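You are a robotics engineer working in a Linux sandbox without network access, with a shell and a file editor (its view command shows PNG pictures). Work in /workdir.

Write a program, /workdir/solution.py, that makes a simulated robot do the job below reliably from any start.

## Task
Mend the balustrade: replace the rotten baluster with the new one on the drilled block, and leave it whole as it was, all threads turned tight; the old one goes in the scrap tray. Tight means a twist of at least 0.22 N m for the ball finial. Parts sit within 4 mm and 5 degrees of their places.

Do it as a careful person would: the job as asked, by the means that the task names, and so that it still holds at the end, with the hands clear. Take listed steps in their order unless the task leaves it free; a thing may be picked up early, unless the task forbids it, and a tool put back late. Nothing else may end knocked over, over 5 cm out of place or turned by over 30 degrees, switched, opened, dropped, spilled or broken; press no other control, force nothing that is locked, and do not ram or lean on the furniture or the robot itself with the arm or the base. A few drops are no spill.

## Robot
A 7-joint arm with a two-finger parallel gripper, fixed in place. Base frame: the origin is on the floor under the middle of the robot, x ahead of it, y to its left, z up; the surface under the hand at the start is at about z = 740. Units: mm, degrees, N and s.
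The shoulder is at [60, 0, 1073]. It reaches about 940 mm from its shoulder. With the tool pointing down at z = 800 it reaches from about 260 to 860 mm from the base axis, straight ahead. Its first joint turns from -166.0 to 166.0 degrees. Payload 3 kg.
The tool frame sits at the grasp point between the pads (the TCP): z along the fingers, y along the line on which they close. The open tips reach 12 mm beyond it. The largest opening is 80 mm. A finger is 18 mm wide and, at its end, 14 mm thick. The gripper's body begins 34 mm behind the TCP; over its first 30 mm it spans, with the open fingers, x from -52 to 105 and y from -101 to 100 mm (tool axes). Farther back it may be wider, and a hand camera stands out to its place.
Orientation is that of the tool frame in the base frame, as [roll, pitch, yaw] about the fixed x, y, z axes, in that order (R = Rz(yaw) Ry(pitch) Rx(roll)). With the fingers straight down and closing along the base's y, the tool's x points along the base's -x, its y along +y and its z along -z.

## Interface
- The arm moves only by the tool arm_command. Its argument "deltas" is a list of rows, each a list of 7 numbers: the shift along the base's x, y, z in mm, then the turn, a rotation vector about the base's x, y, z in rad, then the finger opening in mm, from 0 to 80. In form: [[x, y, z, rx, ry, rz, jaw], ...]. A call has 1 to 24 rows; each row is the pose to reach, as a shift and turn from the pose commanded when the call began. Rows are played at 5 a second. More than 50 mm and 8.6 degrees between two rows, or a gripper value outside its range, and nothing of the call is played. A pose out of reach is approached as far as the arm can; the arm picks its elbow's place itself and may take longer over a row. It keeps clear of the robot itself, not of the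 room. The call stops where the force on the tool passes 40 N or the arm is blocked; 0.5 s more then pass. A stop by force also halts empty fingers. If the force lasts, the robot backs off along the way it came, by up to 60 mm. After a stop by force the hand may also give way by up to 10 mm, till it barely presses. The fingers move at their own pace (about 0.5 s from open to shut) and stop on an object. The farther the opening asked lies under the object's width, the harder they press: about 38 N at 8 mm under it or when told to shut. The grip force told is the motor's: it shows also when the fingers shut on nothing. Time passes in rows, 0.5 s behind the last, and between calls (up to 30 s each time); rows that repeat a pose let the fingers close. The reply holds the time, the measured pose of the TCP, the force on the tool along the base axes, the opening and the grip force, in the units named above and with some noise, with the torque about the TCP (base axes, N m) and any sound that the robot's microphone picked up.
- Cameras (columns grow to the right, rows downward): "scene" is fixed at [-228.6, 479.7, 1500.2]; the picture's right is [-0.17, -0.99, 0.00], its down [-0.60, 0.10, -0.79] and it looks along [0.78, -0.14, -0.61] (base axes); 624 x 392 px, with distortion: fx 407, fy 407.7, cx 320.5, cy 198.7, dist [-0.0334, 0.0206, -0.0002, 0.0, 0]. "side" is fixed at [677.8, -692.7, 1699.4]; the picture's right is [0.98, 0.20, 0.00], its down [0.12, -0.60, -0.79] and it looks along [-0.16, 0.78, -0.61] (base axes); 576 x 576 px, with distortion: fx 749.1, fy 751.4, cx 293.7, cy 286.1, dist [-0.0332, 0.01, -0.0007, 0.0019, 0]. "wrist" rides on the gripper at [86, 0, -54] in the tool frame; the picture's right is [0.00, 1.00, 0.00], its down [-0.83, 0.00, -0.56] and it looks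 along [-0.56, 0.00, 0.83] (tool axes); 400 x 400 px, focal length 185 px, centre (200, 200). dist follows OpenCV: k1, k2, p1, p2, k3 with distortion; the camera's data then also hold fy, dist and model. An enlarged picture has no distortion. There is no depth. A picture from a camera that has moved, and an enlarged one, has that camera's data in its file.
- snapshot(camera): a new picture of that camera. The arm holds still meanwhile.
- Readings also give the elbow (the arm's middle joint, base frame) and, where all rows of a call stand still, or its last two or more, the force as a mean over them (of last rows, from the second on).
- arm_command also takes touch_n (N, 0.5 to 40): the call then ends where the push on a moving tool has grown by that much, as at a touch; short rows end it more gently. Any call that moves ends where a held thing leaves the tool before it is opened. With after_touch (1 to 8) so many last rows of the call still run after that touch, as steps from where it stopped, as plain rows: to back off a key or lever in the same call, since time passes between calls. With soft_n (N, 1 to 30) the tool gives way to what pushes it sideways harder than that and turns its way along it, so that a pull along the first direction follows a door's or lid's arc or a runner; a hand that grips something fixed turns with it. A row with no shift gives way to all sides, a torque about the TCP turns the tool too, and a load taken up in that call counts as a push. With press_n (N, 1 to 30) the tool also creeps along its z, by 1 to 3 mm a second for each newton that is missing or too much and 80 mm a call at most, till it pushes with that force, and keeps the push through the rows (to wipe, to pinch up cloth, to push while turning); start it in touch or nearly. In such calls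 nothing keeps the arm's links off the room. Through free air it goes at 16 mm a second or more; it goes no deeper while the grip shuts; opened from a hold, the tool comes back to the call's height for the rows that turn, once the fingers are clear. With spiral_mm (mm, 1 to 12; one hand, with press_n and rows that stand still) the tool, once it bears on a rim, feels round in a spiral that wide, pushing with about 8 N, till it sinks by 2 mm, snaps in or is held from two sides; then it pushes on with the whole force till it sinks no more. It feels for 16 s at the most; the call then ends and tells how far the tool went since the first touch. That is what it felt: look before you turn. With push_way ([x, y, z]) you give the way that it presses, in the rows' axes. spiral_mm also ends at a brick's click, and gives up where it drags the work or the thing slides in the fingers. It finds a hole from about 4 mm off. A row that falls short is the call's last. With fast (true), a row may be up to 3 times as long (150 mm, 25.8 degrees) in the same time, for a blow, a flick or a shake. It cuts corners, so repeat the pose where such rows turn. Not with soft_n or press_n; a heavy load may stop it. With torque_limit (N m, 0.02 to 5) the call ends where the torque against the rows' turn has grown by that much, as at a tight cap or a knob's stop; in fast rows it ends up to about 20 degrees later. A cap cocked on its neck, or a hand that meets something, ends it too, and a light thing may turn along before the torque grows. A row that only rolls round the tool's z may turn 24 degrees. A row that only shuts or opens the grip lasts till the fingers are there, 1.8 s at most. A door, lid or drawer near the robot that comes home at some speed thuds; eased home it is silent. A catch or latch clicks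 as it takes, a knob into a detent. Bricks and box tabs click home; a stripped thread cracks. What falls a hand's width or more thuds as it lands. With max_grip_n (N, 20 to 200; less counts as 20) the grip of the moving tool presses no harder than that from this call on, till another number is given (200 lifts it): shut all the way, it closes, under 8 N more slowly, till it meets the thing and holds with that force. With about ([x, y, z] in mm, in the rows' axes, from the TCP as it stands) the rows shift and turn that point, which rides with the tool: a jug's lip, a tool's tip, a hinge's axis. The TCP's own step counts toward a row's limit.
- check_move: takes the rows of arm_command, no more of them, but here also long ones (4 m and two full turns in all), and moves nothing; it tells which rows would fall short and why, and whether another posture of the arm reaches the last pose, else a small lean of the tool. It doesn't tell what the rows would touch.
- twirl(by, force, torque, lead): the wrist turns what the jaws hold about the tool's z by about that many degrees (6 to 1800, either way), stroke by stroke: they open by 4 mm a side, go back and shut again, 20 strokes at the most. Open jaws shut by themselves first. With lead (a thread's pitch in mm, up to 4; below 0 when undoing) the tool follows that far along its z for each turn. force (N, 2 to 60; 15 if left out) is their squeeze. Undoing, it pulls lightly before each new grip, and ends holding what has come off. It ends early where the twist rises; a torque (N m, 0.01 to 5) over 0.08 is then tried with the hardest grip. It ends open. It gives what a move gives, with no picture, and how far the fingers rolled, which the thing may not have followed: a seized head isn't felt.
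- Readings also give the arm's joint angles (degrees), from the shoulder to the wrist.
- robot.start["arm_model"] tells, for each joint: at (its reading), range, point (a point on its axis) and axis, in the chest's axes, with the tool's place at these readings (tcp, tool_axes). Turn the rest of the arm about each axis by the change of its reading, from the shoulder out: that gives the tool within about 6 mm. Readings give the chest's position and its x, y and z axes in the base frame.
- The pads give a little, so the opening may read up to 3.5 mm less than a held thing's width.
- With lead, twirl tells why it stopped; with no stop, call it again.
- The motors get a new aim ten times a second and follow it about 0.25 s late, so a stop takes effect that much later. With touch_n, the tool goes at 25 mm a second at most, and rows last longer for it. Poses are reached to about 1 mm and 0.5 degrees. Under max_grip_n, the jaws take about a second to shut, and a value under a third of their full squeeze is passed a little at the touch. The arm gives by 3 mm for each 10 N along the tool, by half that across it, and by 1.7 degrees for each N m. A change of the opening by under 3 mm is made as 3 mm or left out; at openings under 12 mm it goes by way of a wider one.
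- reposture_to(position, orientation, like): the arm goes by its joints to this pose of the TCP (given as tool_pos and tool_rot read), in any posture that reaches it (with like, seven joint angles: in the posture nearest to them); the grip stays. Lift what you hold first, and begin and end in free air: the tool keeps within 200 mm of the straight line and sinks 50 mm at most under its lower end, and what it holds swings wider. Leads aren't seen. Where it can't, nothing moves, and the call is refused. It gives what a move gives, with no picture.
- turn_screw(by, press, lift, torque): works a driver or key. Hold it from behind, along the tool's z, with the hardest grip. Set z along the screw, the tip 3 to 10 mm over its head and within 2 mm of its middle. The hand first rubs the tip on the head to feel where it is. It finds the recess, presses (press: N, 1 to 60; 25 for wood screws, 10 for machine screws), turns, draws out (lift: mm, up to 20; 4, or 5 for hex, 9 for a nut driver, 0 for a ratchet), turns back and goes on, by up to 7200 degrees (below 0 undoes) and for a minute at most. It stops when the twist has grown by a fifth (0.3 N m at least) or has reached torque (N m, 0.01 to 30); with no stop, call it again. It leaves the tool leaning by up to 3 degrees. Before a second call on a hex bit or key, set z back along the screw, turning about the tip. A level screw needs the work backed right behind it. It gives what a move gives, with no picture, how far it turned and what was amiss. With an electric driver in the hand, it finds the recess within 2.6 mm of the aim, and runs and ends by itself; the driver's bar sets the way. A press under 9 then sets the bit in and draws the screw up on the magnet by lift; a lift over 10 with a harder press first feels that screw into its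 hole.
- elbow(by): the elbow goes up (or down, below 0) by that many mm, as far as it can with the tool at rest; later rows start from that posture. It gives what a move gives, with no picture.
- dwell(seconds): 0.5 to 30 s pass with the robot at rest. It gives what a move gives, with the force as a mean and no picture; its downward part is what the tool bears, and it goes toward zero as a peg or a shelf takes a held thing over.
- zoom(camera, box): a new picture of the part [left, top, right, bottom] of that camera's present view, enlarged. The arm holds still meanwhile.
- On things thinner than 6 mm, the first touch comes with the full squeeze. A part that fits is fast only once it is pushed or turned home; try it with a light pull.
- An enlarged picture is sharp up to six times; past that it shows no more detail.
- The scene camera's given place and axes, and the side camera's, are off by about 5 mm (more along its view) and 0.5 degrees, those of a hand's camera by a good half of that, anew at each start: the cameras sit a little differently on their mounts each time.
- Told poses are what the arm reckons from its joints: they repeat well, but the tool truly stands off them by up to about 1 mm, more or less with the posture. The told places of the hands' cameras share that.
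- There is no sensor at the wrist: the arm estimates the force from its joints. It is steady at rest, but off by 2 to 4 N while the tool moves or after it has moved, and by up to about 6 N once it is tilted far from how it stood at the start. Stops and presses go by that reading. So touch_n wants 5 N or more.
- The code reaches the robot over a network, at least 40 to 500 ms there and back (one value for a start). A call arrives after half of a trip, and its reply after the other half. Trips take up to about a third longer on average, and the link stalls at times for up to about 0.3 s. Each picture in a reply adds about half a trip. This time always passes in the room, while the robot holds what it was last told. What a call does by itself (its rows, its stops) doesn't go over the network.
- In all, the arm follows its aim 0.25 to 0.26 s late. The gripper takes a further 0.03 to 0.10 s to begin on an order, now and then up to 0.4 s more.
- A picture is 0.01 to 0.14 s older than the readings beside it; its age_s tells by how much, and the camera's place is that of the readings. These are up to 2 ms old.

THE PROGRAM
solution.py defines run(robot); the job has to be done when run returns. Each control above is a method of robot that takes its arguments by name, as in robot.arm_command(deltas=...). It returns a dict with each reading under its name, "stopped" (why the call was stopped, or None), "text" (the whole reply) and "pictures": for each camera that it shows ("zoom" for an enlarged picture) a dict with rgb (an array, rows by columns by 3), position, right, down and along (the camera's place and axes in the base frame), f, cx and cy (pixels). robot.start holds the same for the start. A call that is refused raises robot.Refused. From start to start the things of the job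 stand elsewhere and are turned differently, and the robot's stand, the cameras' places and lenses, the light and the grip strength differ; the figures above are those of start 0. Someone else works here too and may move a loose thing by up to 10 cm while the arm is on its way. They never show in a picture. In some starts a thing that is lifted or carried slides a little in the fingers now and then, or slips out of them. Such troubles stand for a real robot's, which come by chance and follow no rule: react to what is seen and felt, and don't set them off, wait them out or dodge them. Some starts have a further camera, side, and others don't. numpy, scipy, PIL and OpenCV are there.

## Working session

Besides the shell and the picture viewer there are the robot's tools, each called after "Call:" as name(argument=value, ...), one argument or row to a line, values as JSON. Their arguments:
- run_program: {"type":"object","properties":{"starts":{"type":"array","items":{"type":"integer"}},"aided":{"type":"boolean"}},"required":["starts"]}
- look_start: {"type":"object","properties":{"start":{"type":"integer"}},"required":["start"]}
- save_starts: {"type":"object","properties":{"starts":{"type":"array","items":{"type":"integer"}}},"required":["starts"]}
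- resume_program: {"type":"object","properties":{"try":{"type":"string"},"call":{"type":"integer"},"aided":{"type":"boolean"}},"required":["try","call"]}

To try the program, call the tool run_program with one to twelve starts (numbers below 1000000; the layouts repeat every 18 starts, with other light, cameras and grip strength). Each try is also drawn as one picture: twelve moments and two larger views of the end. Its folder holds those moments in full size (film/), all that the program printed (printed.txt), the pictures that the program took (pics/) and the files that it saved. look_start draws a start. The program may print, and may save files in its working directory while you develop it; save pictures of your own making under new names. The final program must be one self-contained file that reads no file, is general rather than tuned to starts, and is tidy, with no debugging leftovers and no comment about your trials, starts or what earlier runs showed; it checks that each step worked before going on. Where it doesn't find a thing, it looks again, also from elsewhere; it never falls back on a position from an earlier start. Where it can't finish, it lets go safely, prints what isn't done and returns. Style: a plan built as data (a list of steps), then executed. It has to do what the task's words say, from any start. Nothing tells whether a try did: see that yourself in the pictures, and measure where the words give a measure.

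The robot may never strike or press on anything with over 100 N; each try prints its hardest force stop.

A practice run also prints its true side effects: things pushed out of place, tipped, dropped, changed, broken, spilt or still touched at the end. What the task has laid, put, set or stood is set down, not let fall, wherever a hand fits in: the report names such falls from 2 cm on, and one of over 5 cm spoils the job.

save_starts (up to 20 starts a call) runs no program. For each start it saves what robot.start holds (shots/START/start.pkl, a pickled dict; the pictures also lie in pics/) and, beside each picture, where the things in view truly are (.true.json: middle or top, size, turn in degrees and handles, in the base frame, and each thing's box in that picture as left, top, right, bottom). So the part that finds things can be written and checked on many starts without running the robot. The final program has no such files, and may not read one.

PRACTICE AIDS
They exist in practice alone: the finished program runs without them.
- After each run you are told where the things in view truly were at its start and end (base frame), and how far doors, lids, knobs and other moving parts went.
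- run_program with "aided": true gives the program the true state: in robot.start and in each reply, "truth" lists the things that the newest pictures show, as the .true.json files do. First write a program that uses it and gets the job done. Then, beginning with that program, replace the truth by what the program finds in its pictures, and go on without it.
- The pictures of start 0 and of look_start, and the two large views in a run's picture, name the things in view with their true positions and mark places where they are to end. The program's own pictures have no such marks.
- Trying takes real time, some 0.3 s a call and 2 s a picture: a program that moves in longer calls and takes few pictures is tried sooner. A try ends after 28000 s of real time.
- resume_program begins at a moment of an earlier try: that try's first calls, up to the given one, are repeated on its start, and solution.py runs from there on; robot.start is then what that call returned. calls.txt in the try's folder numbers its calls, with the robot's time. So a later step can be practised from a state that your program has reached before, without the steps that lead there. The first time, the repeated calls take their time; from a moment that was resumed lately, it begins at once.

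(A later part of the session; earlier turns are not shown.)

```bash
cd /workdir && cat src/70_skills.py
```

```text
# ---------------------------------------------------------------- handling the parts

LEANS = (0, 10, 17, 22, 27)
LYING_LEANS = (0, 12, 24, -22, -44)     # the hand just clears the bench at the extremes
RAKE = 65.0                             # how far a part is drawn along the bench in one go


class Handling(Workplace):
    """Taking parts up, setting them down and putting them in their seats."""

    def lean_for(self, *points):
        """The least lean of the tool at which the arm reaches these points."""
        return min(LEANS, key=lambda lean: lean + sum(Pose(p, azimuth(p), lean).strain() for p in points))

    def facing(self, yaw):
        """A small merit for a yaw at which the camera sees the balusters side by side."""
        return 6 * abs(heading(yaw) @ self.sill.axes[:, 1])

    def grips(self, part, leans=(0,)):
        """The poses in which the fingers can take a part."""
        point = part.grip_point()
        if not part.kind.round:
            return [Pose.of(point, part.axes @ yawed(flip) @ TOOL_DOWN) for flip in (0, 180)]
        if not part.lies():
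            return [Pose(point, azimuth(point) + twist, lean) for twist in range(-100, 191, 10) for lean in leans]
        if part.kind is FINIAL:     # by its ball, or end to end
            ways = [(1, 0, side, lean) for side in (0, -30, 30, 180, 150, 210) for lean in LYING_LEANS]
            ways += [(1, -5.5, side, lean) for side in (90, -90) for lean in LYING_LEANS]
        else:                       # near either end, the fingers tipped towards its middle, or at the middle
            ways = [(end, BELLY_Z, side, lean) for end in (1, -1) for side in (0, 180) for lean in LYING_LEANS
                    if lean * heading(side)[0] >= 0]
            ways += [(1, 0, side, lean) for side in (0, 180) for lean in LYING_LEANS]
        poses = [Pose(part.world(end * height * UP), wrap(bearing(-end * part.axes[:, 2]) + side, azimuth(point) + 45),
                      lean).backed(6.5) for end, height, side, lean in ways]
        body = part.fill(5)         # none of it may reach the gripper's body
        return [pose for pose in poses if ((body - pose.position) @ pose.axes[:, 2]).min() > -32]

    def reach_for(self, part, grips, bonus=lambda pose: 0.0):
        """Bring the open fingers round a part, in the best of the poses that grips() gives for it."""
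        arm, self.blocked = self.arm, []

        def nearest(grip):
            return min(grips(), key=grip.apart_from)

        for _ in range(6):
            if not part.base and (part.lies() or not part.kind.round):
                self.rake_out(part)
            if part.is_upended():
                raise Trouble(f"the {part.name} is upended")
            points, arm.jaw = self.obstacles([part]), part.opening()
            merit, (grip,) = self.choose([(self.worth(pose, points) + bonus(pose), [pose]) for pose in grips()])
            if merit < -90:
                raise Trouble(f"the {part.name} is out of reach")
            lookout = grip.backed(65) if part.kind.round else grip.shifted(150 * UP + 50 * grip.axes[:, 0])
            self.travel(lookout.within_reach())
            if self.locate(part):
                continue
            grip = nearest(grip)
            self.hop(grip.backed(42))
            if arm.feel(grip, 8) or arm.leant:
                self.blocked.append(grip)
            elif self.confirm([self.eyes.close_up([part])], [part], (2, 2, 0.5, *LEVEL, 1)):
                if part.kind.round or nearest(grip).apart_from(grip) < 3:   # from here, a rail's ends are not in view
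                    return arm.move(nearest(grip))
            arm.move(grip.backed(42), step=12)
        raise Trouble(f"the fingers did not get round the {part.name}")

    def shut_on(self, part):
        self.arm.squeeze(part.kind.width - 9.5)
        if not -3.5 < self.arm.opening - part.kind.width < 3.5 + part.opening() - part.kind.opening:
            raise Trouble(f"the fingers did not get hold of the {part.name}")

    def lift(self, part):
        """Draw the gripped part up and out of its seat."""
        tool = self.arm.tool
        across = tool.axes[:, 1]
        if part.kind is BALUSTER and part.local(tool.position)[2] < 0:
            part.axes = part.axes @ tipped(180)
        if abs(part.axes[:, 2] @ across) < 0.7:
            part.origin = part.origin - (part.grip_point() - tool.position) @ across * across
        self.arm.pick_up(part)
        base, part.base = part.base, None
        if base and not part.kind.round and part.tilt() > 1:
            self.level(part)
        if not self.arm.pull(14 + (part.kind.depth if base else 0)):
            self.give_up(part, "does not come away")
        if base is self.sill:
            self.carry_aside(part)

    def carry_aside(self, part):
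        """Leave the balustrade on the side that has free bench under the held part, well inland and within reach."""
        def merit(pose):
            cell, radius = self.bench.cells(pose.position), np.linalg.norm((pose.position - SHOULDER)[:2])
            return (min(self.bench.inland[cell], 200 if part.kind.round else 110) + min(self.bench.room[cell], 80)
                    - max(0.1 * radius, radius - 540))

        sides = [self.arm.aim.shifted(side * self.sill.axes[:, 1] + 15 * UP) for side in (-90, 90)]
        aside = max(sides, key=merit).within_reach()
        if self.gaps(aside, self.obstacles([])).min() > 25:
            self.hop(aside)

    def level(self, rail):
        """Raise the low end of a held rail that is cocked on the studs."""
        aim, rotation = self.arm.aim, swing(rail.axes[:, 2], UP)
        pivot = max(rail.world([(x, 0, 0) for x in STUD_X]), key=lambda end: end[2])
        self.arm.feel(Pose.of(pivot + rotation @ (aim.position - pivot), rotation @ aim.axes, aim.yaw), 20)

    def give_up(self, part, why):
        """Let go of a part that is stuck; how it sits then has to be found out."""
        self.arm.lost = part
        self.release(part)
        raise Trouble(f"the {part.name} {why}")

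    def ease(self, part, points):
        """How well the fingers can take a part as it lies."""
        if part.is_upended():
            return -math.inf
        return min(15, max(self.worth(pose, points, part.opening()) for pose in self.grips(part)))

    def rakes(self, part, way, points):
        """Poses with the shut fingertips behind or on a lying part, to draw it along way; each with its merit."""
        body = part.fill(5)
        run = (body - part.origin) @ part.long_axis()
        for offset in (0, -0.3, 0.3, -0.6, 0.6):
            section = body[np.abs(run - offset * run.max()) < 15]
            middle = section.mean(0)
            back = middle * [1, 1, 0] + ((section - middle) @ way).min() * way
            height = max(self.sill.origin[2] + 19, section[:, 2].max() - 5)
            for behind, side, lean in itertools.product((18, 9, 0, -9), (0, 180), LYING_LEANS):
                if lean * heading(side)[0] <= 0:
                    point = back - behind * way + height * UP
                    pose = Pose(point, wrap(bearing(way) + side, azimuth(point) + 45), lean)
                    end = pose.shifted(RAKE * way)
                    worth = min(8, self.worth(pose, points, 0), self.worth(end, points, 0))
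                    yield worth + 0.4 * behind - 10 * abs(offset) - 0.1 * abs(lean), [pose, end]

    def rake_out(self, part):
        """Draw a hemmed-in part to where it can be gripped; that also tips an upended one over."""
        arm = self.arm
        for _ in range(4):
            points, options = self.obstacles([part]), []
            ease = self.ease(part, points)
            for side in (-1, 1) if ease < -25 else ():
                way, there = side * unit(np.cross(UP, part.long_axis())), copy.copy(part)
                there.put(part.origin + RAKE * way, part.axes)
                if part.is_upended() or not part.kind.round:
                    flat = part.kind.rests[0][0]
                    there.put(there.origin * [1, 1, 0] + (BENCH_Z + part.kind.height(flat)) * UP,
                              yawed(part.yaw()) @ tipped(flat))
                later, room = self.ease(there, points), there.kind.hull.distance(there.local(points)).min()
                if later > ease + 5 and self.bench.inland[self.bench.cells(there.origin)] > 50:
                    options += [(merit + 0.3 * later + min(room, 0), poses)
                                for merit, poses in self.rakes(part, way, points) if merit > -25]
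            if not options:
                return
            start, end = self.choose(options)[1]
            arm.jaw = 0
            self.travel(start.shifted(45 * UP))
            arm.feel(start, 6)
            arm.feel(end.at_height(max(end.position[2], arm.aim.position[2] - 3)), 16)
            arm.move(arm.aim.shifted(45 * UP))
            arm.jaw = 80
            self.find_anew(part)

    def take(self, part, leans=(0,), bonus=lambda pose: 0.0):
        self.reach_for(part, lambda: self.grips(part, leans), bonus)
        self.shut_on(part)
        self.lift(part)

    def check_hold(self):
        """Look how the held part lies in the fingers now: it may have slid down or swung."""
        part = self.arm.held
        if fit_held(self.eyes.close_up([part]), part, self.things, self.arm.tool) < GOOD_FIT:
            raise Trouble(f"the {part.name} does not lie in the fingers as it should")
        self.arm.take_hold(part)

    def release(self, part):
        self.arm.let_go(part.opening())
        self.arm.move(self.arm.aim.backed(45), step=12)

    def resting_pose(self, part, place, yaw):
        """The pose that has the held part on place: upright, or nearly, if the hand has room for that; else lying."""
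        upright = self.arm.pose_for(place, yaw)
        tilt = np.clip(upright.lean, -56, 30) - upright.lean
        if abs(upright.lean) > 40 if part.kind is BALUSTER else abs(tilt) > 20 or abs(upright.roll) > 12:
            return self.arm.pose_lying(place, yaw)
        return self.arm.pose_for(place + part.kind.height(tilt) * UP, yaw, tilt)

    def free_places(self, part, reserved, twists):
        """Free places on the bench for a part, as merit, place and the tool's yaw; the roomy ones come first."""
        bench, hull, others = self.bench, part.kind.hull, self.besides([part])
        room = np.minimum(bench.room, bench.distance_to(others + reserved))
        tall = [thing for thing in others if thing.fill(999)[:, 2].max() > BENCH_Z + 100]
        elbow_room = np.minimum(bench.distance_to(tall), bench.distance_from(bench.height >= 100) + 60)
        places = bench.grid[::2, ::2][room[::2, ::2] > 30]
        places = places[np.abs(np.linalg.norm((places - SHOULDER)[:, :2], axis=1) - 560) < 190]
        sides = np.array([azimuth(place) for place in places])
        inland = part.kind.round * np.minimum(bench.inland[bench.cells(places)], 260)      # round parts may roll
        length = {FINIAL: 0.0, BALUSTER: TIP_Z}.get(part.kind, hull.high[0] - hull.high[1] / 2)
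        spine, options = np.linspace(-length, length, 23)[:, None, None], []
        for twist in twists:
            ways = np.array([heading(side + twist) for side in sides]).reshape(-1, 3)
            margins = room[bench.cells(places + spine * ways)].min(0) - hull.high[1]
            merits = (np.minimum(margins, 50) + 0.25 * np.minimum(elbow_room[bench.cells(places)], 210)
                      + 0.25 * inland - 0.02 * np.linalg.norm(places - self.sill.origin, axis=1))
            options += [(merits[k], places[k], sides[k] + twist) for k in np.flatnonzero(margins > 12)]
        if not options:
            raise Trouble(f"there is no room on the bench for the {part.name}")
        spread = self.random.uniform(0, 70 if part.lies() else 12, len(options))    # few places suit a lying part
        return [options[k] for k in np.argsort([-option[0] for option in options] - spread)[:300]]

    def spot_for_rail(self, rail, reserved):
        """A stand-in for a rail at the place on the bench that would suit it best."""
        points, best = self.obstacles([rail]), (-math.inf, None)
        for merit, place, yaw in self.free_places(rail, reserved, range(-90, 181, 10)):
            spot = rail.at(place + rail.kind.height() * UP, yawed(yaw))
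            pose = Pose(spot.origin + rail.kind.grip * UP, yaw)
            if merit + 40 - pose.strain() > best[0]:
                best = max(best, (merit + self.worth(pose, points, rail.kind.opening), spot), key=lambda b: b[0])
        return best[1]

    def parking(self, part, shunned):
        """Where to put the held part, and the tool's yaw there. That leaves room for the rails still to come off."""
        arm, points, reserved, options = self.arm, self.obstacles([]), list(shunned), []
        for rail in self.things:
            if rail.base is self.sill and not rail.kind.round and self.parts["new baluster"].base is not self.sill:
                reserved.append(self.spot_for_rail(rail, reserved))
        outward = 5 < arm.upright_lean() < 28
        twists = range(-40, 41, 20) if outward else range(-90, 181, 30 if part.kind.round else 10)
        for merit, place, yaw in self.free_places(part, reserved, twists):
            pose = self.resting_pose(part, place, yaw)
            if options and merit + 40 - pose.strain() < max(option[0] for option in options) - 5:
                continue
            worth, poses, there = self.worth(pose, points, part.opening()), [pose], copy.copy(part)
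            there.put(*arm.carried(pose))
            if there.tilt() > 45:       # there has to be room for a grip that rights it
                room, grip = max(((self.worth(grip, points, there.opening()), grip) for grip in self.grips(there)
                                  if there.is_righted_by(grip)), key=lambda pair: pair[0], default=(-100, pose))
                worth, poses = min(worth, room - 12), poses + pose.line_to(grip, 100, 60)
            options.append((merit + min(worth, 3 * worth), poses, place, yaw))
        return self.choose(options)[2:]

    def set_down(self, part):
        """Put the held part on a free place on the bench."""
        arm, shunned = self.arm, []
        for leeway in (3.5, 3.5, 18):
            place, yaw = self.parking(part, shunned)
            self.travel(self.resting_pose(part, place, yaw).shifted(55 * UP))
            self.check_hold()
            pose = self.resting_pose(part, place, yaw)
            arm.move(pose.shifted(50 * UP))
            arm.feel(pose.shifted(-2 * UP), 6)
            fingertips = arm_bodies(arm.tool, arm.opening)[0].fill(999)[:, 2].min()
            if arm.tool.position[2] < pose.position[2] + leeway or fingertips < BENCH_Z + 2:
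                part.put(*arm.carried(arm.tool.at_height(pose.position[2])))
                if not part.lies():
                    part.axes = swing(part.axes[:, 2], UP) @ part.axes
                return self.release(part)
            shunned.append(part.at(*part.pose()))
< truncated lines 262-306 >
... 0 if part.kind.round else 0.5)
            if fit([self.eyes.close_up([guides])], [guides], self.things, spread) > GOOD_FIT - 0.15:
                move_together(self.group(self.sill), self.sill.origin, guides.origin - self.sill.origin,
                              guides.axes @ self.sill.axes.T)
            return
        raise Trouble("the balustrade does not stay in its place")

    def hover(self, origin, yaw):
        """Bring the held part exactly to origin."""
        self.hop(self.arm.pose_for(origin, yaw))
        self.check_hold()
        pose = self.arm.pose_for(origin, yaw)
        self.arm.move(pose, angle_step=4)
        error = (pose.position - self.arm.tool.position) * [1, 1, 0]
        if np.linalg.norm(error) > 0.4:
            self.arm.move(pose.shifted(error))

    def seat_yaw(self, part):
        """The tool's yaw for putting the held baluster or rail in its place."""
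        arm, home = self.arm, self.sill.world(part.home)
        if part.kind.round:
            points = self.obstacles([])
            poses = [arm.pose_for(home, yaw) for yaw in self.socket_yaws(home)]
            return self.choose([(self.facing(pose.yaw) + self.worth(pose, points, part.kind.opening),
                                 [pose.shifted(40 * UP), pose]) for pose in poses])[1][0].yaw
        yaw = arm.tool.yaw + self.sill.yaw() - part.yaw()
        yaws = [wrap(yaw + flip, azimuth(home) + 45) for flip in (0, 180)]
        return yaws[0] if arm.pose_for(home, yaws[0]).strain() <= arm.pose_for(home, yaws[1]).strain() + 20 else yaws[1]

    def socket_yaws(self, home):
        return wrap(self.sill.yaw() + np.arange(0, 360, 10), azimuth(home) + 45)

    def enter(self, part, rim):
        """Lower the held part 6 mm past the height where it meets its guides. Returns whether it took them all."""
        arm = self.arm
        goal = arm.aim.shifted((rim - 6 - part.origin[2]) * UP)
        poses = arm.aim.line_to(goal.shifted(7 * UP), 3.0)
        for k in range(1, 19):
            sway = 0.0 if part.kind.round else 1.3 * min(1, (18 - k) / 3)
            poses.append(Pose(goal.position + sway * heading(60 * k) + 7 * (1 - k / 18) * UP,
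                              goal.yaw + 0.3 * sway * math.sin(k / 2), goal.lean, goal.roll))
        arm.play(poses, touch_n=12)
        self.check_hold()
        ends = part.world([(0, 0, 0)] if part.kind.round else [(x, 0, 0) for x in STUD_X])
        return ends[:, 2].max() < rim - 2.7

    def seat(self, part):
        """Lower the held baluster or rail into its place on the sill, and let go of it."""
        arm, depth = self.arm, part.kind.depth

        def lookout():
            pose = arm.pose_for(self.sill.world(part.home) + (depth + 25) * UP, self.seat_yaw(part))
            if part.kind.round:
                return pose
            crosswise = pose.yaw + (90 if pose.yaw < azimuth(pose.position) + 45 else -90)
            return Pose(pose.position + 70 * UP + 40 * heading(crosswise), crosswise)

        for offset in (0, 0, 1.5, -1.5):
            self.sight_guides(part, lookout)
            home = self.sill.world(part.home + [offset, 0, 0])
            self.hover(home + (depth + 7) * UP, arm.aim.yaw if part.kind.round else self.seat_yaw(part))
            start = arm.aim
            if self.enter(part, home[2] + depth):
                arm.feel(start.shifted(-(depth + 8.5) * UP), 8)
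                if part.origin[2] < home[2] + 3.5:
                    part.set_on(self.sill, part.home)
                    return self.release(part)
            if not arm.pull(start.position[2] - arm.aim.position[2]):
                self.give_up(part, "is stuck")
        raise Trouble(f"the {part.name} did not go into its place")

    def laying_path(self, part, way, slope):
        """Poses that set the held baluster's foot down at one end of the tray and lower its head to the other."""
        along = way * self.tray.axes[:, 1]
        yaw = wrap(bearing(along * np.sign(slope)), azimuth(self.tray.origin) + 45)
        if slope == 90:
            return [self.arm.pose_lying(self.tray.world((0, 0, TRAY_FLOOR + z)), yaw) for z in (12, 6, 2, -1)]
        foot = self.tray.world((0, 0, TRAY_FLOOR + 2)) + 76 * along
        tip = (part.world(-TIP_Z * UP) - self.arm.tool.position) @ self.arm.tool.axes
        length, lean = math.hypot(tip[0], tip[2]), slope - math.degrees(math.atan2(-tip[0], tip[2]))
        rises = np.linspace(math.radians(90 - abs(slope)), math.asin(29 / length), 12)
        return [Pose(foot + length * (math.sin(rise) * UP - math.cos(rise) * along), yaw, lean)
                for rise, lean in zip(rises, np.linspace(lean, math.copysign(24, slope), 12))]

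    def lay_in_tray(self, part):
        """Lay the held baluster down in the tray; in a light grip it swivels as its foot touches."""
        arm = self.arm
        self.look_from_above(self.tray.origin, 440)
        self.locate(self.tray)
        self.check_hold()
        for _ in range(4):
            points, options = self.obstacles([self.tray]), []
            crosswise = abs(arm.upright_lean()) > 45
            for way, slope in itertools.product((1, -1), (90,) if crosswise else (-40, 40, -30, 30)):
                path = self.laying_path(part, way, slope)
                options.append((min(self.worth(pose, points) for pose in path[::-3]), path, way, slope))
            _, path, way, slope = self.choose(options)
            self.travel(path[0].shifted(45 * UP))
            if not self.locate(self.tray):
                break
        self.check_hold()
        path = self.laying_path(part, way, slope)
        arm.feel(path[0].shifted(6 * UP), 10)
        arm.set_jaw(arm.jaw, max_grip_n=20)
        arm.play(path, touch_n=14)
        if arm.tool.position[2] > path[-1].position[2] + 12:
            raise Trouble(f"the {part.name} did not go down into the tray")
        part.put(self.tray.world((0, 0, TRAY_FLOOR + 13)), swing(UP, -way * self.tray.axes[:, 1]))
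        self.release(part)


# ---------------------------------------------------------------- the threads

FREE_AFTER = 360 * THREAD_DEPTH / THREAD_PITCH      # degrees of turn from tight to free
NEARLY_HOME = 45.0                                  # degrees before tight, from where the turning is slow
SLOW_TURN = 32                                      # degrees of slow turning for each grip
TIGHT = 0.22                                        # N m


class Threading(Handling):
    """Turning the finials off and on, stroke by stroke, about the upright through the ball."""

    def stroke_range(self, finial):
        """The tool's lean, and the least and greatest yaw of a stroke, at the finial's stud."""
        ball = self.sill.world(finial.home)
        points, side, choices = self.obstacles(self.group(self.sill)), azimuth(ball), []
        for lean in LEANS:
            yaws = side + (np.arange(-80, 81, 5) if lean else np.arange(-100, 191, 5))
            poses = [Pose(ball + 10 * UP, yaw, lean) for yaw in yaws]
            runs, _ = ndimage.label([pose.stretch() <= MAX_STRETCH and self.gaps(pose, points)[:4].min() > 0
                                     for pose in poses])
            if runs.any():
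                run = yaws[runs == 1 + np.argmax(np.bincount(runs)[1:])]
                choices.append((min(np.ptp(run), 120 if lean else 300) - lean, lean, run[0], run[-1]))
        if not choices or max(choices)[3] - max(choices)[2] < 30:
            raise Trouble(f"the {finial.name} is out of reach")
        return max(choices)[1:]

    def thread_height(self, finial):
        """Where the ball of a finial on its stud is, going by how far it is undone."""
        return self.sill.world(finial.home)[2] + THREAD_PITCH * np.clip(finial.slack, 0, FREE_AFTER) / 360

    def grip_ball(self, finial, yaw, lean):
        def grips():
            if finial.base is not self.sill:
                raise Trouble(f"the {finial.name} has come off its stud")
            return [Pose(finial.origin * [1, 1, 0] + self.thread_height(finial) * UP, yaw, lean)]

        self.reach_for(finial, grips)

    def stroke(self, finial, yaw, step=22.0, press=0.0, **options):
        """Turn the tool to this yaw about the finial's axis; shut fingers take the finial along its thread.

        With press, the tool aims that many mm too low, and so holds the balustrade down.
        """
        arm = self.arm
        start, slack, shut = arm.aim, finial.slack, arm.jaw < finial.kind.width
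        finial.slack = slack + shut * (yaw - start.yaw)
        goal = Pose(finial.origin * [1, 1, 0] + (self.thread_height(finial) - press) * UP, yaw, start.lean)
        stopped = arm.play(start.line_to(goal, 5.0, min(step, 8.4 if abs(goal.lean) > 0.5 else 22)), **options)
        finial.slack = slack + shut * (arm.aim.yaw - start.yaw)
        finial.origin = finial.origin * [1, 1, 0] + self.thread_height(finial) * UP
        return stopped

    def comes_away(self):
        """Pull lightly on the gripped finial: does it follow?"""
        arm = self.arm
        start = arm.aim.at_height(arm.tool.position[2])
        arm.move(start.shifted(3 * UP))
        follows = arm.tool.position[2] > start.position[2] + 1.4 and arm.force[2] > -8
        arm.move(start)
        return follows

    def inch(self, finial, way, offset=0.0):
        """One grip of small steps, undoing (way 1) or tightening (-1); bearing down keeps the balustrade in place.

        Returns the twist that the fingers held at the end, and whether the balustrade has turned along all the same.
        """
        arm = self.arm
        lean, low, high = self.stroke_range(finial)
        self.grip_ball(finial, (low + high - SLOW_TURN * way) / 2 + offset, lean)
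        idle, stood, twists, turned = arm.twist, self.sill.yaw(), [], 0
        self.shut_on(finial)
        while turned < SLOW_TURN and sum(twists[-3:]) < 1.5:
            angle = min(14 if way > 0 and twists and max(twists) < TIGHT else 4, SLOW_TURN - turned)
            self.stroke(finial, arm.aim.yaw + angle * way, step=angle / 1.9, press=2.5)
            twists.append(way * (idle - arm.twist))
            turned += angle
        self.stroke(finial, arm.aim.yaw)
        loaded = arm.twist
        arm.set_jaw(finial.kind.opening)    # the reading's own error stays the same while the arm is at rest
        twist = way * (arm.twist - loaded)
        self.release(finial)
        self.locate(finial)
        return twist, way * wrap(self.sill.yaw() - stood) > 3

    def loosen(self, finial):
        """Undo a finial slowly, grip by grip, till it turns freely. A quick turn could take the balustrade along."""
        for number in range(15):
            finial.slack = 0.0
            twist, dragged = self.inch(finial, 1, 7 * (number % 4) - 10)
            if twist < TIGHT and not dragged and finial.slack > SLOW_TURN - 3:
                return
        raise Trouble(f"the {finial.name} does not come loose")

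    def unscrew(self, finial):
        """Turn a finial off its stud and lift it."""
        arm = self.arm
        if finial.slack < NEARLY_HOME:
            self.loosen(finial)
        lean, low, high = self.stroke_range(finial)
        self.grip_ball(finial, low, lean)
        while finial.slack < 2.5 * FREE_AFTER:
            self.shut_on(finial)
            if self.stroke(finial, high):
                raise Trouble(f"the {finial.name} does not turn")
            if finial.slack > FREE_AFTER + 200 and self.comes_away():
                finial.slack = FREE_AFTER
                return self.lift(finial)
            arm.set_jaw(finial.kind.opening)
            self.stroke(finial, low)
        raise Trouble(f"the {finial.name} does not come off")

    def stand_up(self, finial):
        """Bring a lying finial onto its foot. If it lies awkwardly for that, it is laid out in a free place first."""
        for _ in range(4):
            if not finial.lies():
                return
            self.take(finial, bonus=lambda grip: 38.0 * finial.is_righted_by(grip))
            self.set_down(finial)
            self.find_anew(finial)
        raise Trouble(f"the {finial.name} does not stand")

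    def fetch(self, finial, lean):
        """Take a finial up at the lean that its stud needs. One that is hemmed in goes to a freer place first."""
        for leans in (LEANS, LEANS, [lean]):
            self.stand_up(finial)
            self.take(finial, leans, lambda pose: 30.0 * (pose.lean == lean))
            if abs(self.arm.upright_lean() - lean) < 3 or len(leans) == 1:
                return
            self.set_down(finial)

    def start_thread(self, finial, low, high):
        """Set the held finial on its stud and give it a first stroke. If it misses, try a little nearer or farther."""
        arm = self.arm
        for offset in (0, 1.3, -1.3, 0):
            self.sight_guides(finial, lambda: arm.pose_for(self.sill.world(finial.home) + 35 * UP, high))
            top = self.sill.world(finial.home) + THREAD_DEPTH * UP + offset * heading(high)
            self.hover(top + 8 * UP, high)
            arm.feel(arm.aim.shifted(-9.5 * UP), 8)
            if finial.origin[2] < top[2] + 3:
                ball = top - 1.5 * UP
                count = math.ceil((high - low) / 8)
                arm.play([arm.pose_for(ball - THREAD_PITCH * (high - yaw) / 360 * UP, yaw)
                          for yaw in np.linspace(high, low, count + 1)])
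                if not self.comes_away():
                    arm.let_go(finial.kind.opening)
                    finial.slack = FREE_AFTER - (high - low)
                    finial.set_on(self.sill, finial.home + THREAD_PITCH * finial.slack / 360 * UP)
                    return
            arm.move(arm.aim.shifted(20 * UP))
        raise Trouble(f"the {finial.name} does not take the thread")

    def spin_down(self, finial):
        """Turn a finial down its thread in quick strokes, till it is nearly home or the twist rises."""
        lean, low, high = self.stroke_range(finial)
        self.grip_ball(finial, high, lean)
        while True:
            self.shut_on(finial)
            stopped = self.stroke(finial, max(low, high - finial.slack + NEARLY_HOME - 5), torque_limit=0.3)
            if stopped or finial.slack < NEARLY_HOME:
                return self.release(finial)
            self.arm.set_jaw(finial.kind.opening)
            self.stroke(finial, high)

    def tighten(self, finial):
        """Turn a finial that sits on its thread home. Turning the whole balustrade takes more than a tight one asks."""
        for _ in range(30):
            if finial.slack > NEARLY_HOME:
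                self.spin_down(finial)
            twist, dragged = self.inch(finial, -1)
            if twist > TIGHT + 0.1 or dragged:
                print(f"The {finial.name} is tight; it held {twist:.2f} N m.")
                finial.slack = 0.0
                return finial.set_on(self.sill, finial.home)
        raise Trouble(f"the {finial.name} does not get tight")
```

View /workdir/runs/096_start621/film.png

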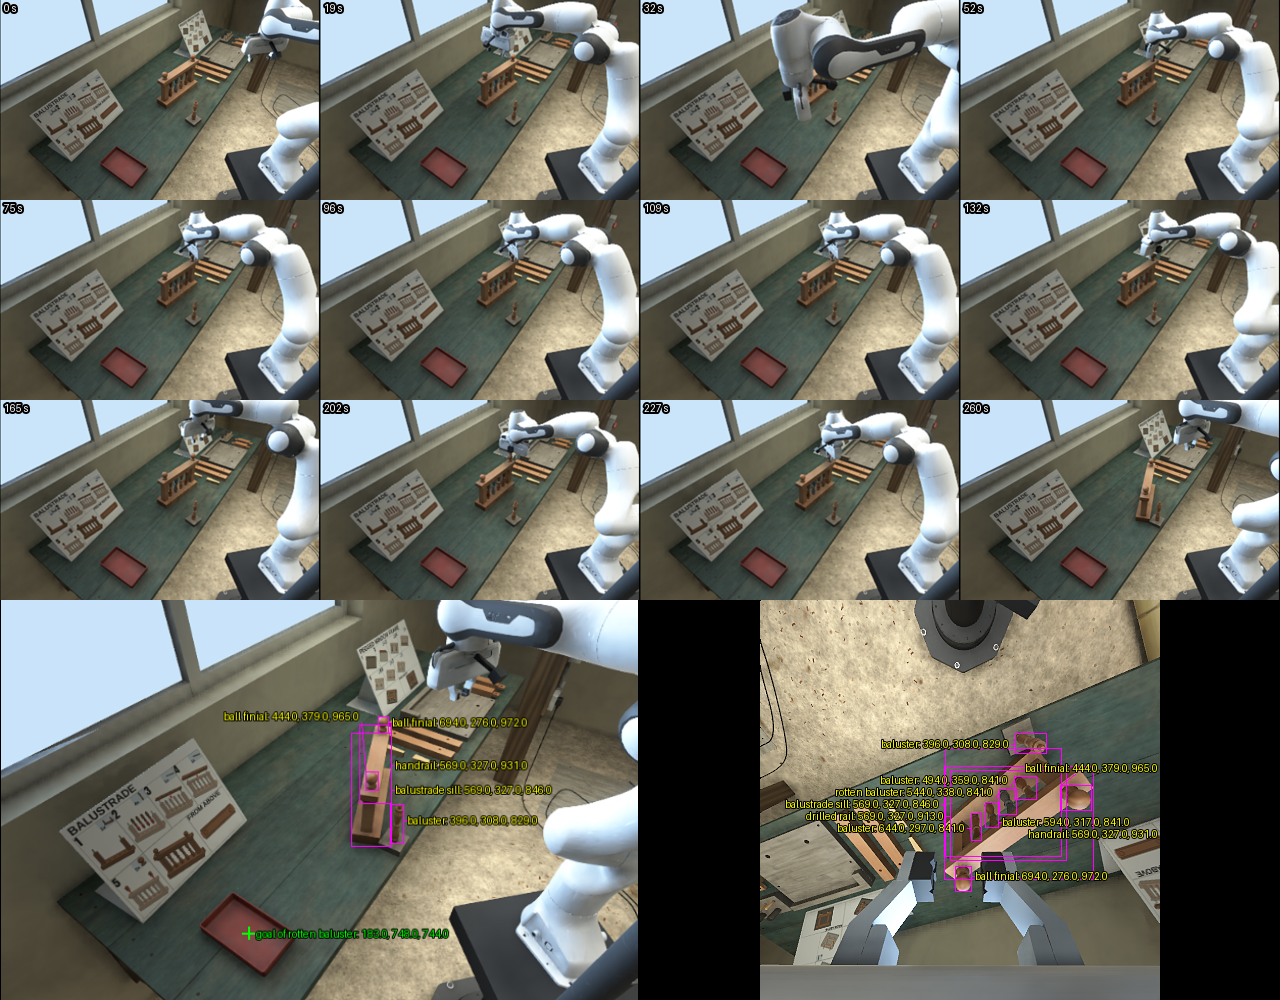

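```bash
cd /workdir && cat src/90_plan.py; ls runs/096_start621/pics runs/096_start621/film
```

```text
# ---------------------------------------------------------------- the job

class Job(Threading):
    """The steps of the plan. Each can be taken up again from whatever state a trouble has left."""

    def take_off_finial(self, name):
        finial = self.parts[name]
        if finial.base is self.sill:
            self.unscrew(finial)
        elif finial.origin[2] > BENCH_Z + POST_TOP:     # it has fallen onto the handrail
            self.take(finial, LEANS)
        if finial is self.arm.held:
            self.set_down(finial)

    def take_off_rail(self, name):
        rail = self.parts[name]
        if rail.origin[2] > BENCH_Z + SILL_TOP:
            self.take(rail)
            self.set_down(rail)

    def views_of_balusters(self):
        """More and more pictures of the row of balusters, each from another side."""
        views, facing = [], wrap(self.sill.yaw() + 90 - azimuth(self.sill.origin), 0, 180)
        for twist in (facing, facing / 2 + 20, facing / 2 - 20):
            behind = self.sill.origin + 60 * heading(azimuth(self.sill.origin) + twist)
            self.look_from_above(behind + 60 * UP, 320, twist)
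            self.locate(self.sill)
            views.append(self.eyes.close_up(self.balusters))
            yield views

    def find_rotten(self):
        """The rotten baluster is the one that has lost the colour of wood."""
        for views in self.views_of_balusters():
            shares = [tint_share(views, baluster, self.things, "wood") for baluster in self.balusters]
            if sorted(shares)[1] > min(shares) + 0.3:
                number, new = int(np.argmin(shares)), self.parts["new baluster"]
                rotten = self.parts["rotten baluster"] = self.balusters[number]
                rotten.name, rotten.tint = "rotten baluster", "grey"
                self.balusters[number], new.home = new, rotten.home
                return
        raise Trouble("no baluster looks rotten")

    def lies_in_tray(self, part):
        ends = self.tray.local(part.world([TIP_Z * UP, -TIP_Z * UP]))
        return TRAY.hull.distance(ends).max() < 0

    def scrap(self, name):
        part = self.parts[name]
        fallen_in = part.fallen and self.ease(part, self.obstacles([part])) > 0
        if part is not self.arm.held and (fallen_in or not self.lies_in_tray(part)):
            self.take(part, [self.lean_for(part.grip_point() + 30 * UP)],
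                      lambda pose: self.facing(pose.yaw) - 0.3 * abs(pose.lean))
        if part is self.arm.held:
            self.lay_in_tray(part)
        self.look_from_above(self.tray.origin, 300)
        if not self.confirm([self.eyes.close_up([self.tray])], [part], (20, 20, 2, 0, 0, 15)):
            self.find_anew(part)
        if not self.lies_in_tray(part):
            raise Trouble(f"the {name} does not lie in the tray")
        part.base = self.tray

    def sits(self, part):
        """Whether a baluster or rail is in its place on the sill."""
        ends = np.array([(-100, 0, 0), (100, 0, 0)]) * (not part.kind.round)
        off = np.abs(self.sill.local(part.world(ends)) - ends - part.home).max()
        return part.base is self.sill and off < 3 and not part.fallen

    def stand_in_socket(self, part):
        """Put a baluster in its socket. One that lies awkwardly is laid out in a free place first."""
        arm, home = self.arm, self.sill.world(part.home)
        for _ in range(6):
            if self.sits(part):
                return
            if part is not arm.held:
                self.take(part, [self.lean_for(part.grip_point(), home + 90 * UP)],
                          lambda grip: 38.0 * part.is_righted_by(grip))
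            if not part.is_righted_by(arm.tool):
                self.set_down(part)
            elif not -15 < arm.upright_lean() < 35:
                self.swivel(part, self.lean_for(home + 90 * UP))
            else:
                return self.seat(part)
        raise Trouble(f"the {part.name} cannot be brought upright")

    def put_baluster_in(self, name):
        self.stand_in_socket(self.parts[name])

    def check_balusters(self):
        """Look that each baluster stands in its socket, and put back any that has been knocked askew."""
        for _ in range(4):
            for baluster in sorted(self.balusters, key=lambda part: part is not self.arm.held):
                self.stand_in_socket(baluster)
            askew = self.balusters
            for views in self.views_of_balusters():
                askew = [part for part in askew if not self.confirm(views[-1:], [part], (1, 1, 0.7, 1, 1, 0))]
                if not askew:
                    return
            for baluster in askew:
                self.find_anew(baluster)
            if all(map(self.sits, askew)):
                return
        raise Trouble("the balusters do not stand in their sockets")

    def put_rail_back(self, name):
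        rail = self.parts[name]

        def suits_sill(pose):
            return -Pose.of(self.sill.world(rail.home), yawed(self.sill.yaw() - rail.yaw()) @ pose.axes).strain()

        if self.sits(rail):
            return
        if rail.kind is DRILLED_RAIL:
            self.take_off_rail(name)    # in case it has fallen onto the balusters
            self.check_balusters()
        self.take(rail, bonus=suits_sill)
        self.seat(rail)

    def screw_on(self, name):
        finial = self.parts[name]
        lean, low, high = self.stroke_range(finial)
        if finial.base is not self.sill:
            self.fetch(finial, lean)
        elif finial.slack >= FREE_AFTER:    # it has fallen onto its stud
            self.unscrew(finial)
        if finial is self.arm.held:
            self.start_thread(finial, low, high)
        self.tighten(finial)

    def set_straight(self):
        """Turning the finials nudges the whole balustrade: ease it up by the handrail and back to where it stood."""
        arm, sill, rail, first = self.arm, self.sill, self.parts["handrail"], self.first_stand
        studs = [(x, 0, 0) for x in STUD_X]
        for _ in range(3):
            self.look_from_above(sill.origin + 130 * UP, 350)
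            self.locate(sill)
            if np.linalg.norm((sill.world(studs) - first.world(studs))[:, :2], axis=1).max() < 2.5:
                return
            self.reach_for(rail, lambda: self.grips(rail))
            self.shut_on(rail)
            start, shift, angle = arm.aim, (first.origin - sill.origin) * [1, 1, 0], wrap(first.yaw() - sill.yaw())
            goal = Pose(start.position + shift, start.yaw + angle, start.lean, start.roll)
            for pose in (start.shifted(6 * UP), goal.shifted(6 * UP), goal.shifted(-1.5 * UP)):
                arm.move(pose, step=1.5, angle_step=0.5)
            move_together(self.group(sill), sill.origin, shift, yawed(angle))
            self.release(rail)

    def inspect(self):
        """Look whether each part sits in its place."""
        views = []
        for twist in (-50, 50):
            self.look_from_above(self.sill.origin + 130 * UP, 350, twist)
            self.locate(self.sill)
            views.append(self.eyes.snapshot("wrist"))
        for name in ("new baluster", "handrail", "first finial", "second finial"):
            if fit(views, [self.parts[name]], self.things, (1, 1, 0.7, *LEVEL, 0.3)) < GOOD_FIT - 0.1:
                raise Trouble(f"the {name} is not seen in its place")

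    def recover(self):
        """After a trouble: draw the hand back, and find what has slipped. Only a baluster stays in the hand."""
        arm = self.arm
        if arm.held and arm.held.kind is not BALUSTER:
            self.set_down(arm.held)
        if arm.held:
            arm.set_jaw(arm.jaw, max_grip_n=200)
        elif arm.tool.position[2] < BENCH_Z + TRAVEL_HEIGHT:
            arm.set_jaw(max(arm.jaw, min(80, arm.opening + 18)))
            arm.move(arm.aim.backed(45).within_reach(), step=12)
        if arm.lost:
            self.find_anew(arm.lost)
            arm.lost = None

    def let_go(self):
        if self.arm.held:
            self.set_down(self.arm.held)

    def stand_clear(self):
        self.look_from_above(around_robot(azimuth(self.arm.aim.position), 550), 450)


PLAN = [
    ("find the balustrade", Job.find_balustrade),
    ("look the bench over", Job.survey),
    ("unscrew the first finial", Job.take_off_finial, "first finial"),
    ("unscrew the second finial", Job.take_off_finial, "second finial"),
    ("lift the handrail off", Job.take_off_rail, "handrail"),
    ("lift the drilled rail off", Job.take_off_rail, "drilled rail"),
    ("find the rotten baluster", Job.find_rotten),
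    ("lay the rotten baluster in the tray", Job.scrap, "rotten baluster"),
    ("put the new baluster in", Job.put_baluster_in, "new baluster"),
    ("put the drilled rail back", Job.put_rail_back, "drilled rail"),
    ("put the handrail back", Job.put_rail_back, "handrail"),
    ("screw the second finial tight", Job.screw_on, "second finial"),
    ("screw the first finial tight", Job.screw_on, "first finial"),
    ("set the balustrade straight", Job.set_straight),
    ("check the balustrade", Job.inspect),
    ("stand clear", Job.stand_clear),
]
RETRIES = 3


def attempt(title, *actions):
    """Carry the actions out in turn. Returns whether all went well."""
    try:
        for action in actions:
            action()
    except Exception as trouble:    # whatever it was, the hand still has to let go safely
        print(f"{title}: {trouble}")
        return False
    return True


def run(robot):
    job = Job(robot)
    for number, (title, step, *arguments) in enumerate(PLAN):
        action = functools.partial(step, job, *arguments)
        if not (attempt(title, action) or any(attempt(title, job.recover, action) for _ in range(RETRIES))):
            attempt("let go", job.let_go)
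            attempt("stand clear", job.stand_clear)
            print("Not done: " + "; ".join(entry[0] for entry in PLAN[number:]))
            return
    print("The balustrade is mended.")
runs/096_start621/film:
00_0s.png
01_19s.png
02_32s.png
03_52s.png
04_75s.png
05_96s.png
06_109s.png
07_132s.png
08_165s.png
09_202s.png
10_227s.png
11_260s.png

runs/096_start621/pics:
000_scene.json
000_scene.png
000_side.json
000_side.png
000_wrist.json
000_wrist.png
003_wrist.json
003_wrist.png
006_wrist.json
006_wrist.png
008_wrist.json
008_wrist.png
011_wrist.json
011_wrist.png
013_wrist.json
013_wrist.png
016_wrist.json
016_wrist.png
018_wrist.json
018_wrist.png
021_wrist.json
021_wrist.png
025_zoom.json
025_zoom.png
029_zoom.json
029_zoom.png
039_zoom.json
039_zoom.png
042_zoom.json
042_zoom.png
045_zoom.json
045_zoom.png
102_wrist.json
102_wrist.png
104_wrist.json
104_wrist.png
107_zoom.json
107_zoom.png
109_zoom.json
109_zoom.png
111_zoom.json
111_zoom.png
115_zoom.json
115_zoom.png
118_zoom.json
118_zoom.png
127_zoom.json
127_zoom.png
128_wrist.json
128_wrist.png
131_wrist.json
131_wrist.png
133_zoom.json
133_zoom.png
136_zoom.json
136_zoom.png
146_zoom.json
146_zoom.png
147_wrist.json
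147_wrist.png
149_zoom.json
149_zoom.png
152_zoom.json
152_zoom.png
```

```bash
cd /workdir && cat src/50_arm.py
```

```text
# ---------------------------------------------------------------- the arm

MAX_STRETCH = 706.0                     # from the shoulder to the wrist
CAMERA_MOUNT = vec(86.2, 0, -53.6)      # in the tool frame


class Trouble(Exception):
    """A step did not work out."""


class Pose:
    """A place of the tool. At zero angles the fingers point down; lean tips them along the yaw."""

    def __init__(self, position, yaw, lean=0.0, roll=0.0):
        self.position, self.yaw, self.lean, self.roll = vec(*position), yaw, lean, roll
        self.angles = vec(yaw, lean, roll)
        self.axes = Rotation.from_euler("ZYX", [yaw, -lean, roll], degrees=True).as_matrix() @ TOOL_DOWN

    @staticmethod
    def of(position, axes, near_yaw=None):
        """The pose with these axes; of its yaws, the one within the wrist's range or nearest near_yaw."""
        yaw, pitch, roll = Rotation.from_matrix(axes @ TOOL_DOWN).as_euler("ZYX", degrees=True)
        return Pose(position, wrap(yaw, azimuth(position) + 45 if near_yaw is None else near_yaw), -pitch, roll)

    def shifted(self, shift):
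        return Pose(self.position + shift, *self.angles)

    def at_height(self, z):
        return self.shifted((z - self.position[2]) * UP)

    def backed(self, distance):
        return self.shifted(-distance * self.axes[:, 2])

    def apart_from(self, other):
        """How much two poses differ; a degree counts as a millimetre."""
        return np.linalg.norm(np.r_[self.position - other.position, self.angles - other.angles])

    def line_to(self, goal, step, angle_step=8.0):
        shift, change = goal.position - self.position, goal.angles - self.angles
        count = max(1, math.ceil(np.linalg.norm(shift) / step), math.ceil(np.linalg.norm(change) / angle_step))
        return [Pose(self.position + t * shift, *(self.angles + t * change)) for t in np.arange(1, count + 1) / count]

    def wrist(self):
        """The middle of the wrist, and the way from the tool's axis to it."""
        along = self.axes[:, 2]
        behind = self.position - 207 * along
        inward = unit(np.cross(along, np.cross(SHOULDER - behind, along)))
        return behind + 88 * inward, inward

    def stretch(self):
        return np.linalg.norm(self.wrist()[0] - SHOULDER)

    def forearm(self):
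        """The forearm's direction, with the elbow up."""
        span = self.wrist()[0] - SHOULDER
        length = np.linalg.norm(span)
        dip = math.acos(np.clip((392.8 ** 2 + length ** 2 - 326.6 ** 2) / (2 * 392.8 * length), -1, 1)) + 0.21
        return turn(dip * unit(np.cross(UP, span))) @ span / length

    def bend(self):
        """How far the wrist has to bend in the plane of the arm; near 0 it may turn out to either side."""
        forearm, across = self.forearm(), unit(np.cross(UP, self.wrist()[0] - SHOULDER))
        return math.degrees(math.asin(np.cross(forearm, self.axes[:, 2]) @ across)) if forearm[2] < -0.3 else 90.0

    def strain(self):
        """0 where the arm takes this pose with ease; it grows near the limits of its joints."""
        stretch, bend, twist = self.stretch(), self.bend(), abs(self.yaw - azimuth(self.position) - 45)
        return (4 * max(0, stretch - MAX_STRETCH + 4) + max(0, 320 - stretch) + max(0, 10 - bend)
                + 4 * max(0, -15 - bend) + 4 * max(0, twist - 142))

    def within_reach(self):
        """This pose, drawn in or pushed out as far as the arm needs."""
        pose, outward = self, heading(azimuth(self.position))
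        for _ in range(100):
            stretch = pose.stretch()
            if 300 <= stretch <= MAX_STRETCH:
                break
            pose = pose.shifted(outward * (5 if stretch < 300 else -5))
        return pose


def finger_boxes(opening, sizes):
    return [Box((-x, min(side * (opening / 2 + y) for y in ys), z0), (x, max(side * (opening / 2 + y) for y in ys), z1))
            for side in (-1, 1) for x, ys, (z0, z1) in sizes]


def hand_in_view(position, axes, opening):
    """What of the gripper hides things from its own camera."""
    fingers = finger_boxes(opening, [(11, (-1.5, 16), (-14, 14)), (13, (3, 24), (-24, -5)), (14, (8, 34), (-40, -16))])
    return Body("hand", [Box((-40, -110, -110), (17, 110, -33))] + fingers, position, axes)


def arm_bodies(pose, opening):
    """Fingers, gripper with camera, wrist and forearm as blocks, to keep them clear of things."""
    (wrist, inward), forearm, along = pose.wrist(), pose.forearm(), pose.axes[:, 2]
    across, wide = unit(np.cross(UP, forearm)), np.interp(pose.bend(), (5, 20), (170, 125))
    fingers = finger_boxes(opening, [(9, (0, 14), (-18, 12)), (11, (0, 24), (-34, -18))])
    gripper = [Box((-52, -101, -110), (35, 101, -34)), Box((30, -30, -100), (108, 30, -34)),
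               Box((-70, -70, -260), (70, 70, -110))]
    return [Body("fingers", fingers, pose.position, pose.axes), Body("gripper", gripper, pose.position, pose.axes),
            Body("wrist", [Box((-130, -wide, -60), (55, wide, 55))], wrist,
                 np.c_[inward, np.cross(along, inward), along]),
            Body("forearm", [Box((-250, -wide, -55), (0, wide, 55))], wrist,
                 np.c_[forearm, across, np.cross(forearm, across)])]


class Arm:
    """Moves the tool. aim is the commanded pose, tool the measured one.

    A held part goes with the tool; lost is a part that has slipped out and is still to be found.
    """

    def __init__(self, robot):
        self.robot, self.held, self.hold, self.lost, self.pick_lean = robot, None, None, None, 0.0
        self.read(robot.start, azimuth(vec(*robot.start["tool_pos"])) - robot.start["joint angles"][6])
        self.aim, self.jaw = self.tool, min(self.opening, 80.0)

    def read(self, reply, near_yaw):
        axes = Rotation.from_euler("xyz", reply["tool_rot"], degrees=True).as_matrix()
        self.tool = Pose.of(vec(*reply["tool_pos"]), axes, near_yaw)
        self.force, self.twist, self.leant = vec(*reply["ft_force"]), reply["torque"][2], "leant on" in reply["text"]
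        self.opening, self.joints = reply["gripper_width"], vec(*reply["joint angles"])
        if self.held:
            self.held.put(*self.carried(self.tool))

    def note(self, reply, goal):
        """Take in the reply to a move. Returns why the arm stopped short of goal, or None."""
        self.read(reply, azimuth(vec(*reply["tool_pos"])) + 45)
        stopped = reply["stopped"]
        off = np.linalg.norm(self.tool.position - goal.position)
        if not stopped and (off > 4 + np.linalg.norm(self.force) / 3 or abs(self.tool.yaw - goal.yaw) > 4):
            stopped = "the pose was not reached"
        self.aim = self.tool if stopped else goal
        if self.held and (self.opening < self.held.kind.width - 8.8 or "left the tool" in (stopped or "")):
            self.lost, self.held = self.held, None
            self.lost.fallen = True
            raise Trouble(f"the {self.lost.name} slipped out")
        return stopped

    def rows(self, poses):
        return [[*map(float, pose.position - self.aim.position),
                 *map(float, Rotation.from_matrix(pose.axes @ self.aim.axes.T).as_rotvec()), float(self.jaw)]
                for pose in poses]

    def play(self, poses, **options):
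        """Go through the poses. Returns why the arm stopped short, or None."""
        for first in range(0, len(poses), 24):
            batch = poses[first:first + 24]
            stopped = self.note(self.robot.arm_command(deltas=self.rows(batch), **options), batch[-1])
            if stopped:
                return stopped
        return None

    def reaches(self, poses):
        """Whether the joints can go through these poses from where they are."""
        some = poses[::-math.ceil(len(poses) / 24)][::-1]
        return "fall short" not in self.robot.check_move(deltas=self.rows(some))["text"]

    def drift(self):
        """How far the first joint has turned away from the hand; that swings the elbow aside."""
        return wrap(self.joints[0] - azimuth(self.tool.wrist()[0]))

    def straighten(self):
        """Bring the elbow back up, bit by bit. The hand needs free air around it."""
        for _ in range(4):
            drift = self.drift()
            if abs(drift) < 15:
                return
            like = self.joints - min(1, 45 / abs(drift)) * vec(drift, 0, self.joints[2], 0, 0, 0, 0)
            angles = Rotation.from_matrix(self.aim.axes).as_euler("xyz", degrees=True)
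            try:
                reply = self.robot.reposture_to(position=self.aim.position.tolist(), orientation=angles.tolist(),
                                                like=like.tolist())
            except self.robot.Refused:
                return
            self.note(reply, self.aim)

    def follow(self, poses):
        stopped = self.play([pose for a, b in zip([self.aim] + poses, poses) for pose in a.line_to(b, 45.0, 8.4)])
        if stopped:
            raise Trouble(f"the arm was stopped ({stopped})")

    def move(self, goal, step=20.0, angle_step=8.0):
        self.follow(self.aim.line_to(goal, step, angle_step))

    def feel(self, goal, force=7.0):
        """Move slowly to goal, the last bit slowest. Returns whether something is in the way."""
        for _ in range(4):
            poses, start = [self.aim] + self.aim.line_to(goal, 8.0, 4.0), self.tool.position
            if not self.play(poses[1:-1] + poses[-2].line_to(goal, 2.0), touch_n=force):
                return False
            if min(np.linalg.norm(self.tool.position - place) for place in (start, goal.position)) < 4:
                break
        return True

    def pull(self, distance):
        """Lift lightly. Returns whether the hand came up with no more than the weight of a part in it."""
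        start, weight = self.aim, self.force[2]
        if not self.feel(start.shifted(distance * UP), 9) and self.force[2] > weight - 11:
            return True
        self.feel(start, 12)
        return False

    def set_jaw(self, opening, **options):
        if abs(opening - self.jaw) > 1 or options:
            self.jaw = opening
            self.play([self.aim], **options)

    def squeeze(self, opening):
        """Shut the fingers in small steps, so that neither strikes what is between them."""
        steps = np.linspace(self.jaw, opening, max(1, int(abs(self.jaw - opening) / 3.3)) + 1)[1:]
        rows, self.jaw = [[0.0] * 6 + [float(step)] for step in steps], opening
        self.note(self.robot.arm_command(deltas=rows, max_grip_n=200), self.aim)

    def take_hold(self, part):
        """From now on the part goes with the tool, as it lies to it now."""
        self.held = part
        self.hold = (part.origin - self.tool.position) @ self.tool.axes, self.tool.axes.T @ part.axes

    def pick_up(self, part):
        self.take_hold(part)
        self.pick_lean, part.fallen = self.tool.lean, False

    def let_go(self, opening):
        self.held = None
        self.set_jaw(opening)

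    def carried(self, pose):
        """Where the held part is with the tool at pose."""
        return pose.position + pose.axes @ self.hold[0], pose.axes @ self.hold[1]

    def upright_lean(self):
        """The lean at which the tool has the held part upright."""
        head = self.hold[1][:, 2]
        return math.degrees(math.atan2(-head[0], -head[2]))

    def pose_for(self, origin, yaw, tilt=0.0):
        """The pose at about this yaw that has the held part at origin: upright, or its foot tipped along the yaw."""
        axes = Pose(origin, yaw, tilt + self.upright_lean()).axes
        axes = swing(axes @ self.hold[1][:, 2], -Pose(origin, yaw, tilt).axes[:, 2]) @ axes
        return Pose.of(origin - axes @ self.hold[0], axes, yaw)

    def pose_lying(self, place, yaw):
        """The pose at about this yaw that has the held part lying on place, much as it was picked up."""
        kind, axes = self.held.kind, Pose(place, yaw, self.pick_lean).axes
        head, tilt = axes @ self.hold[1][:, 2], kind.rests[0][0]
        axes = swing(head, -Pose(place, bearing(-head), tilt).axes[:, 2]) @ axes
        return Pose.of(place + kind.height(tilt) * UP - axes @ self.hold[0], axes, yaw)


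class Eyes:
    """Takes the pictures."""

    def __init__(self, robot, arm):
        self.robot, self.arm, self.offsets = robot, arm, []
        self.cameras = {name: Camera() for name in robot.start["pictures"]}
        self.first = [self.view(name, picture) for name, picture in robot.start["pictures"].items()]
        for view in self.first:
            view.camera.learn_bench([view])

    def view(self, name, picture):
        """The wrist camera's told place stands a little off the tool's readings; it is brought in line with them."""
        tool, hand = self.arm.tool, []
        if name == "wrist":
            self.offsets.append(picture["position"] - tool.position - tool.axes @ CAMERA_MOUNT)
            picture = {**picture, "position": picture["position"] - np.median(self.offsets, axis=0)}
            hand = [hand_in_view(tool.position, tool.axes, self.arm.opening)]
        return View(picture, self.cameras[name], hand)

    def snapshot(self, name):
        return self.view(name, self.robot.snapshot(camera=name)["pictures"][name])

    def close_up(self, bodies):
        """The wrist camera's picture of the bodies, enlarged as far as they fit."""
        tool = self.arm.tool
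        points = np.vstack([body.fill(30) for body in bodies]) - tool.position
        local = (points @ tool.axes - CAMERA_MOUNT) @ np.array([[0, 1, 0], [-0.83, 0, -0.56], [-0.56, 0, 0.83]]).T
        depth = np.maximum(local[:, 2:], 20)
        pixels, margin = 200 + 185 * local[:, :2] / depth, 185 * 20 / depth
        low, high = np.clip((pixels - margin).min(0), 0, 400), np.clip((pixels + margin).max(0), 0, 400)
        size = int(max(100, *(high - low)))
        if size > 320:
            return self.snapshot("wrist")
        left, top = (int(v) for v in np.clip((low + high - size) / 2, 0, 400 - size))
        reply = self.robot.zoom(camera="wrist", box=[left, top, left + size, top + size])
        return self.view("wrist", reply["pictures"]["zoom"])
```

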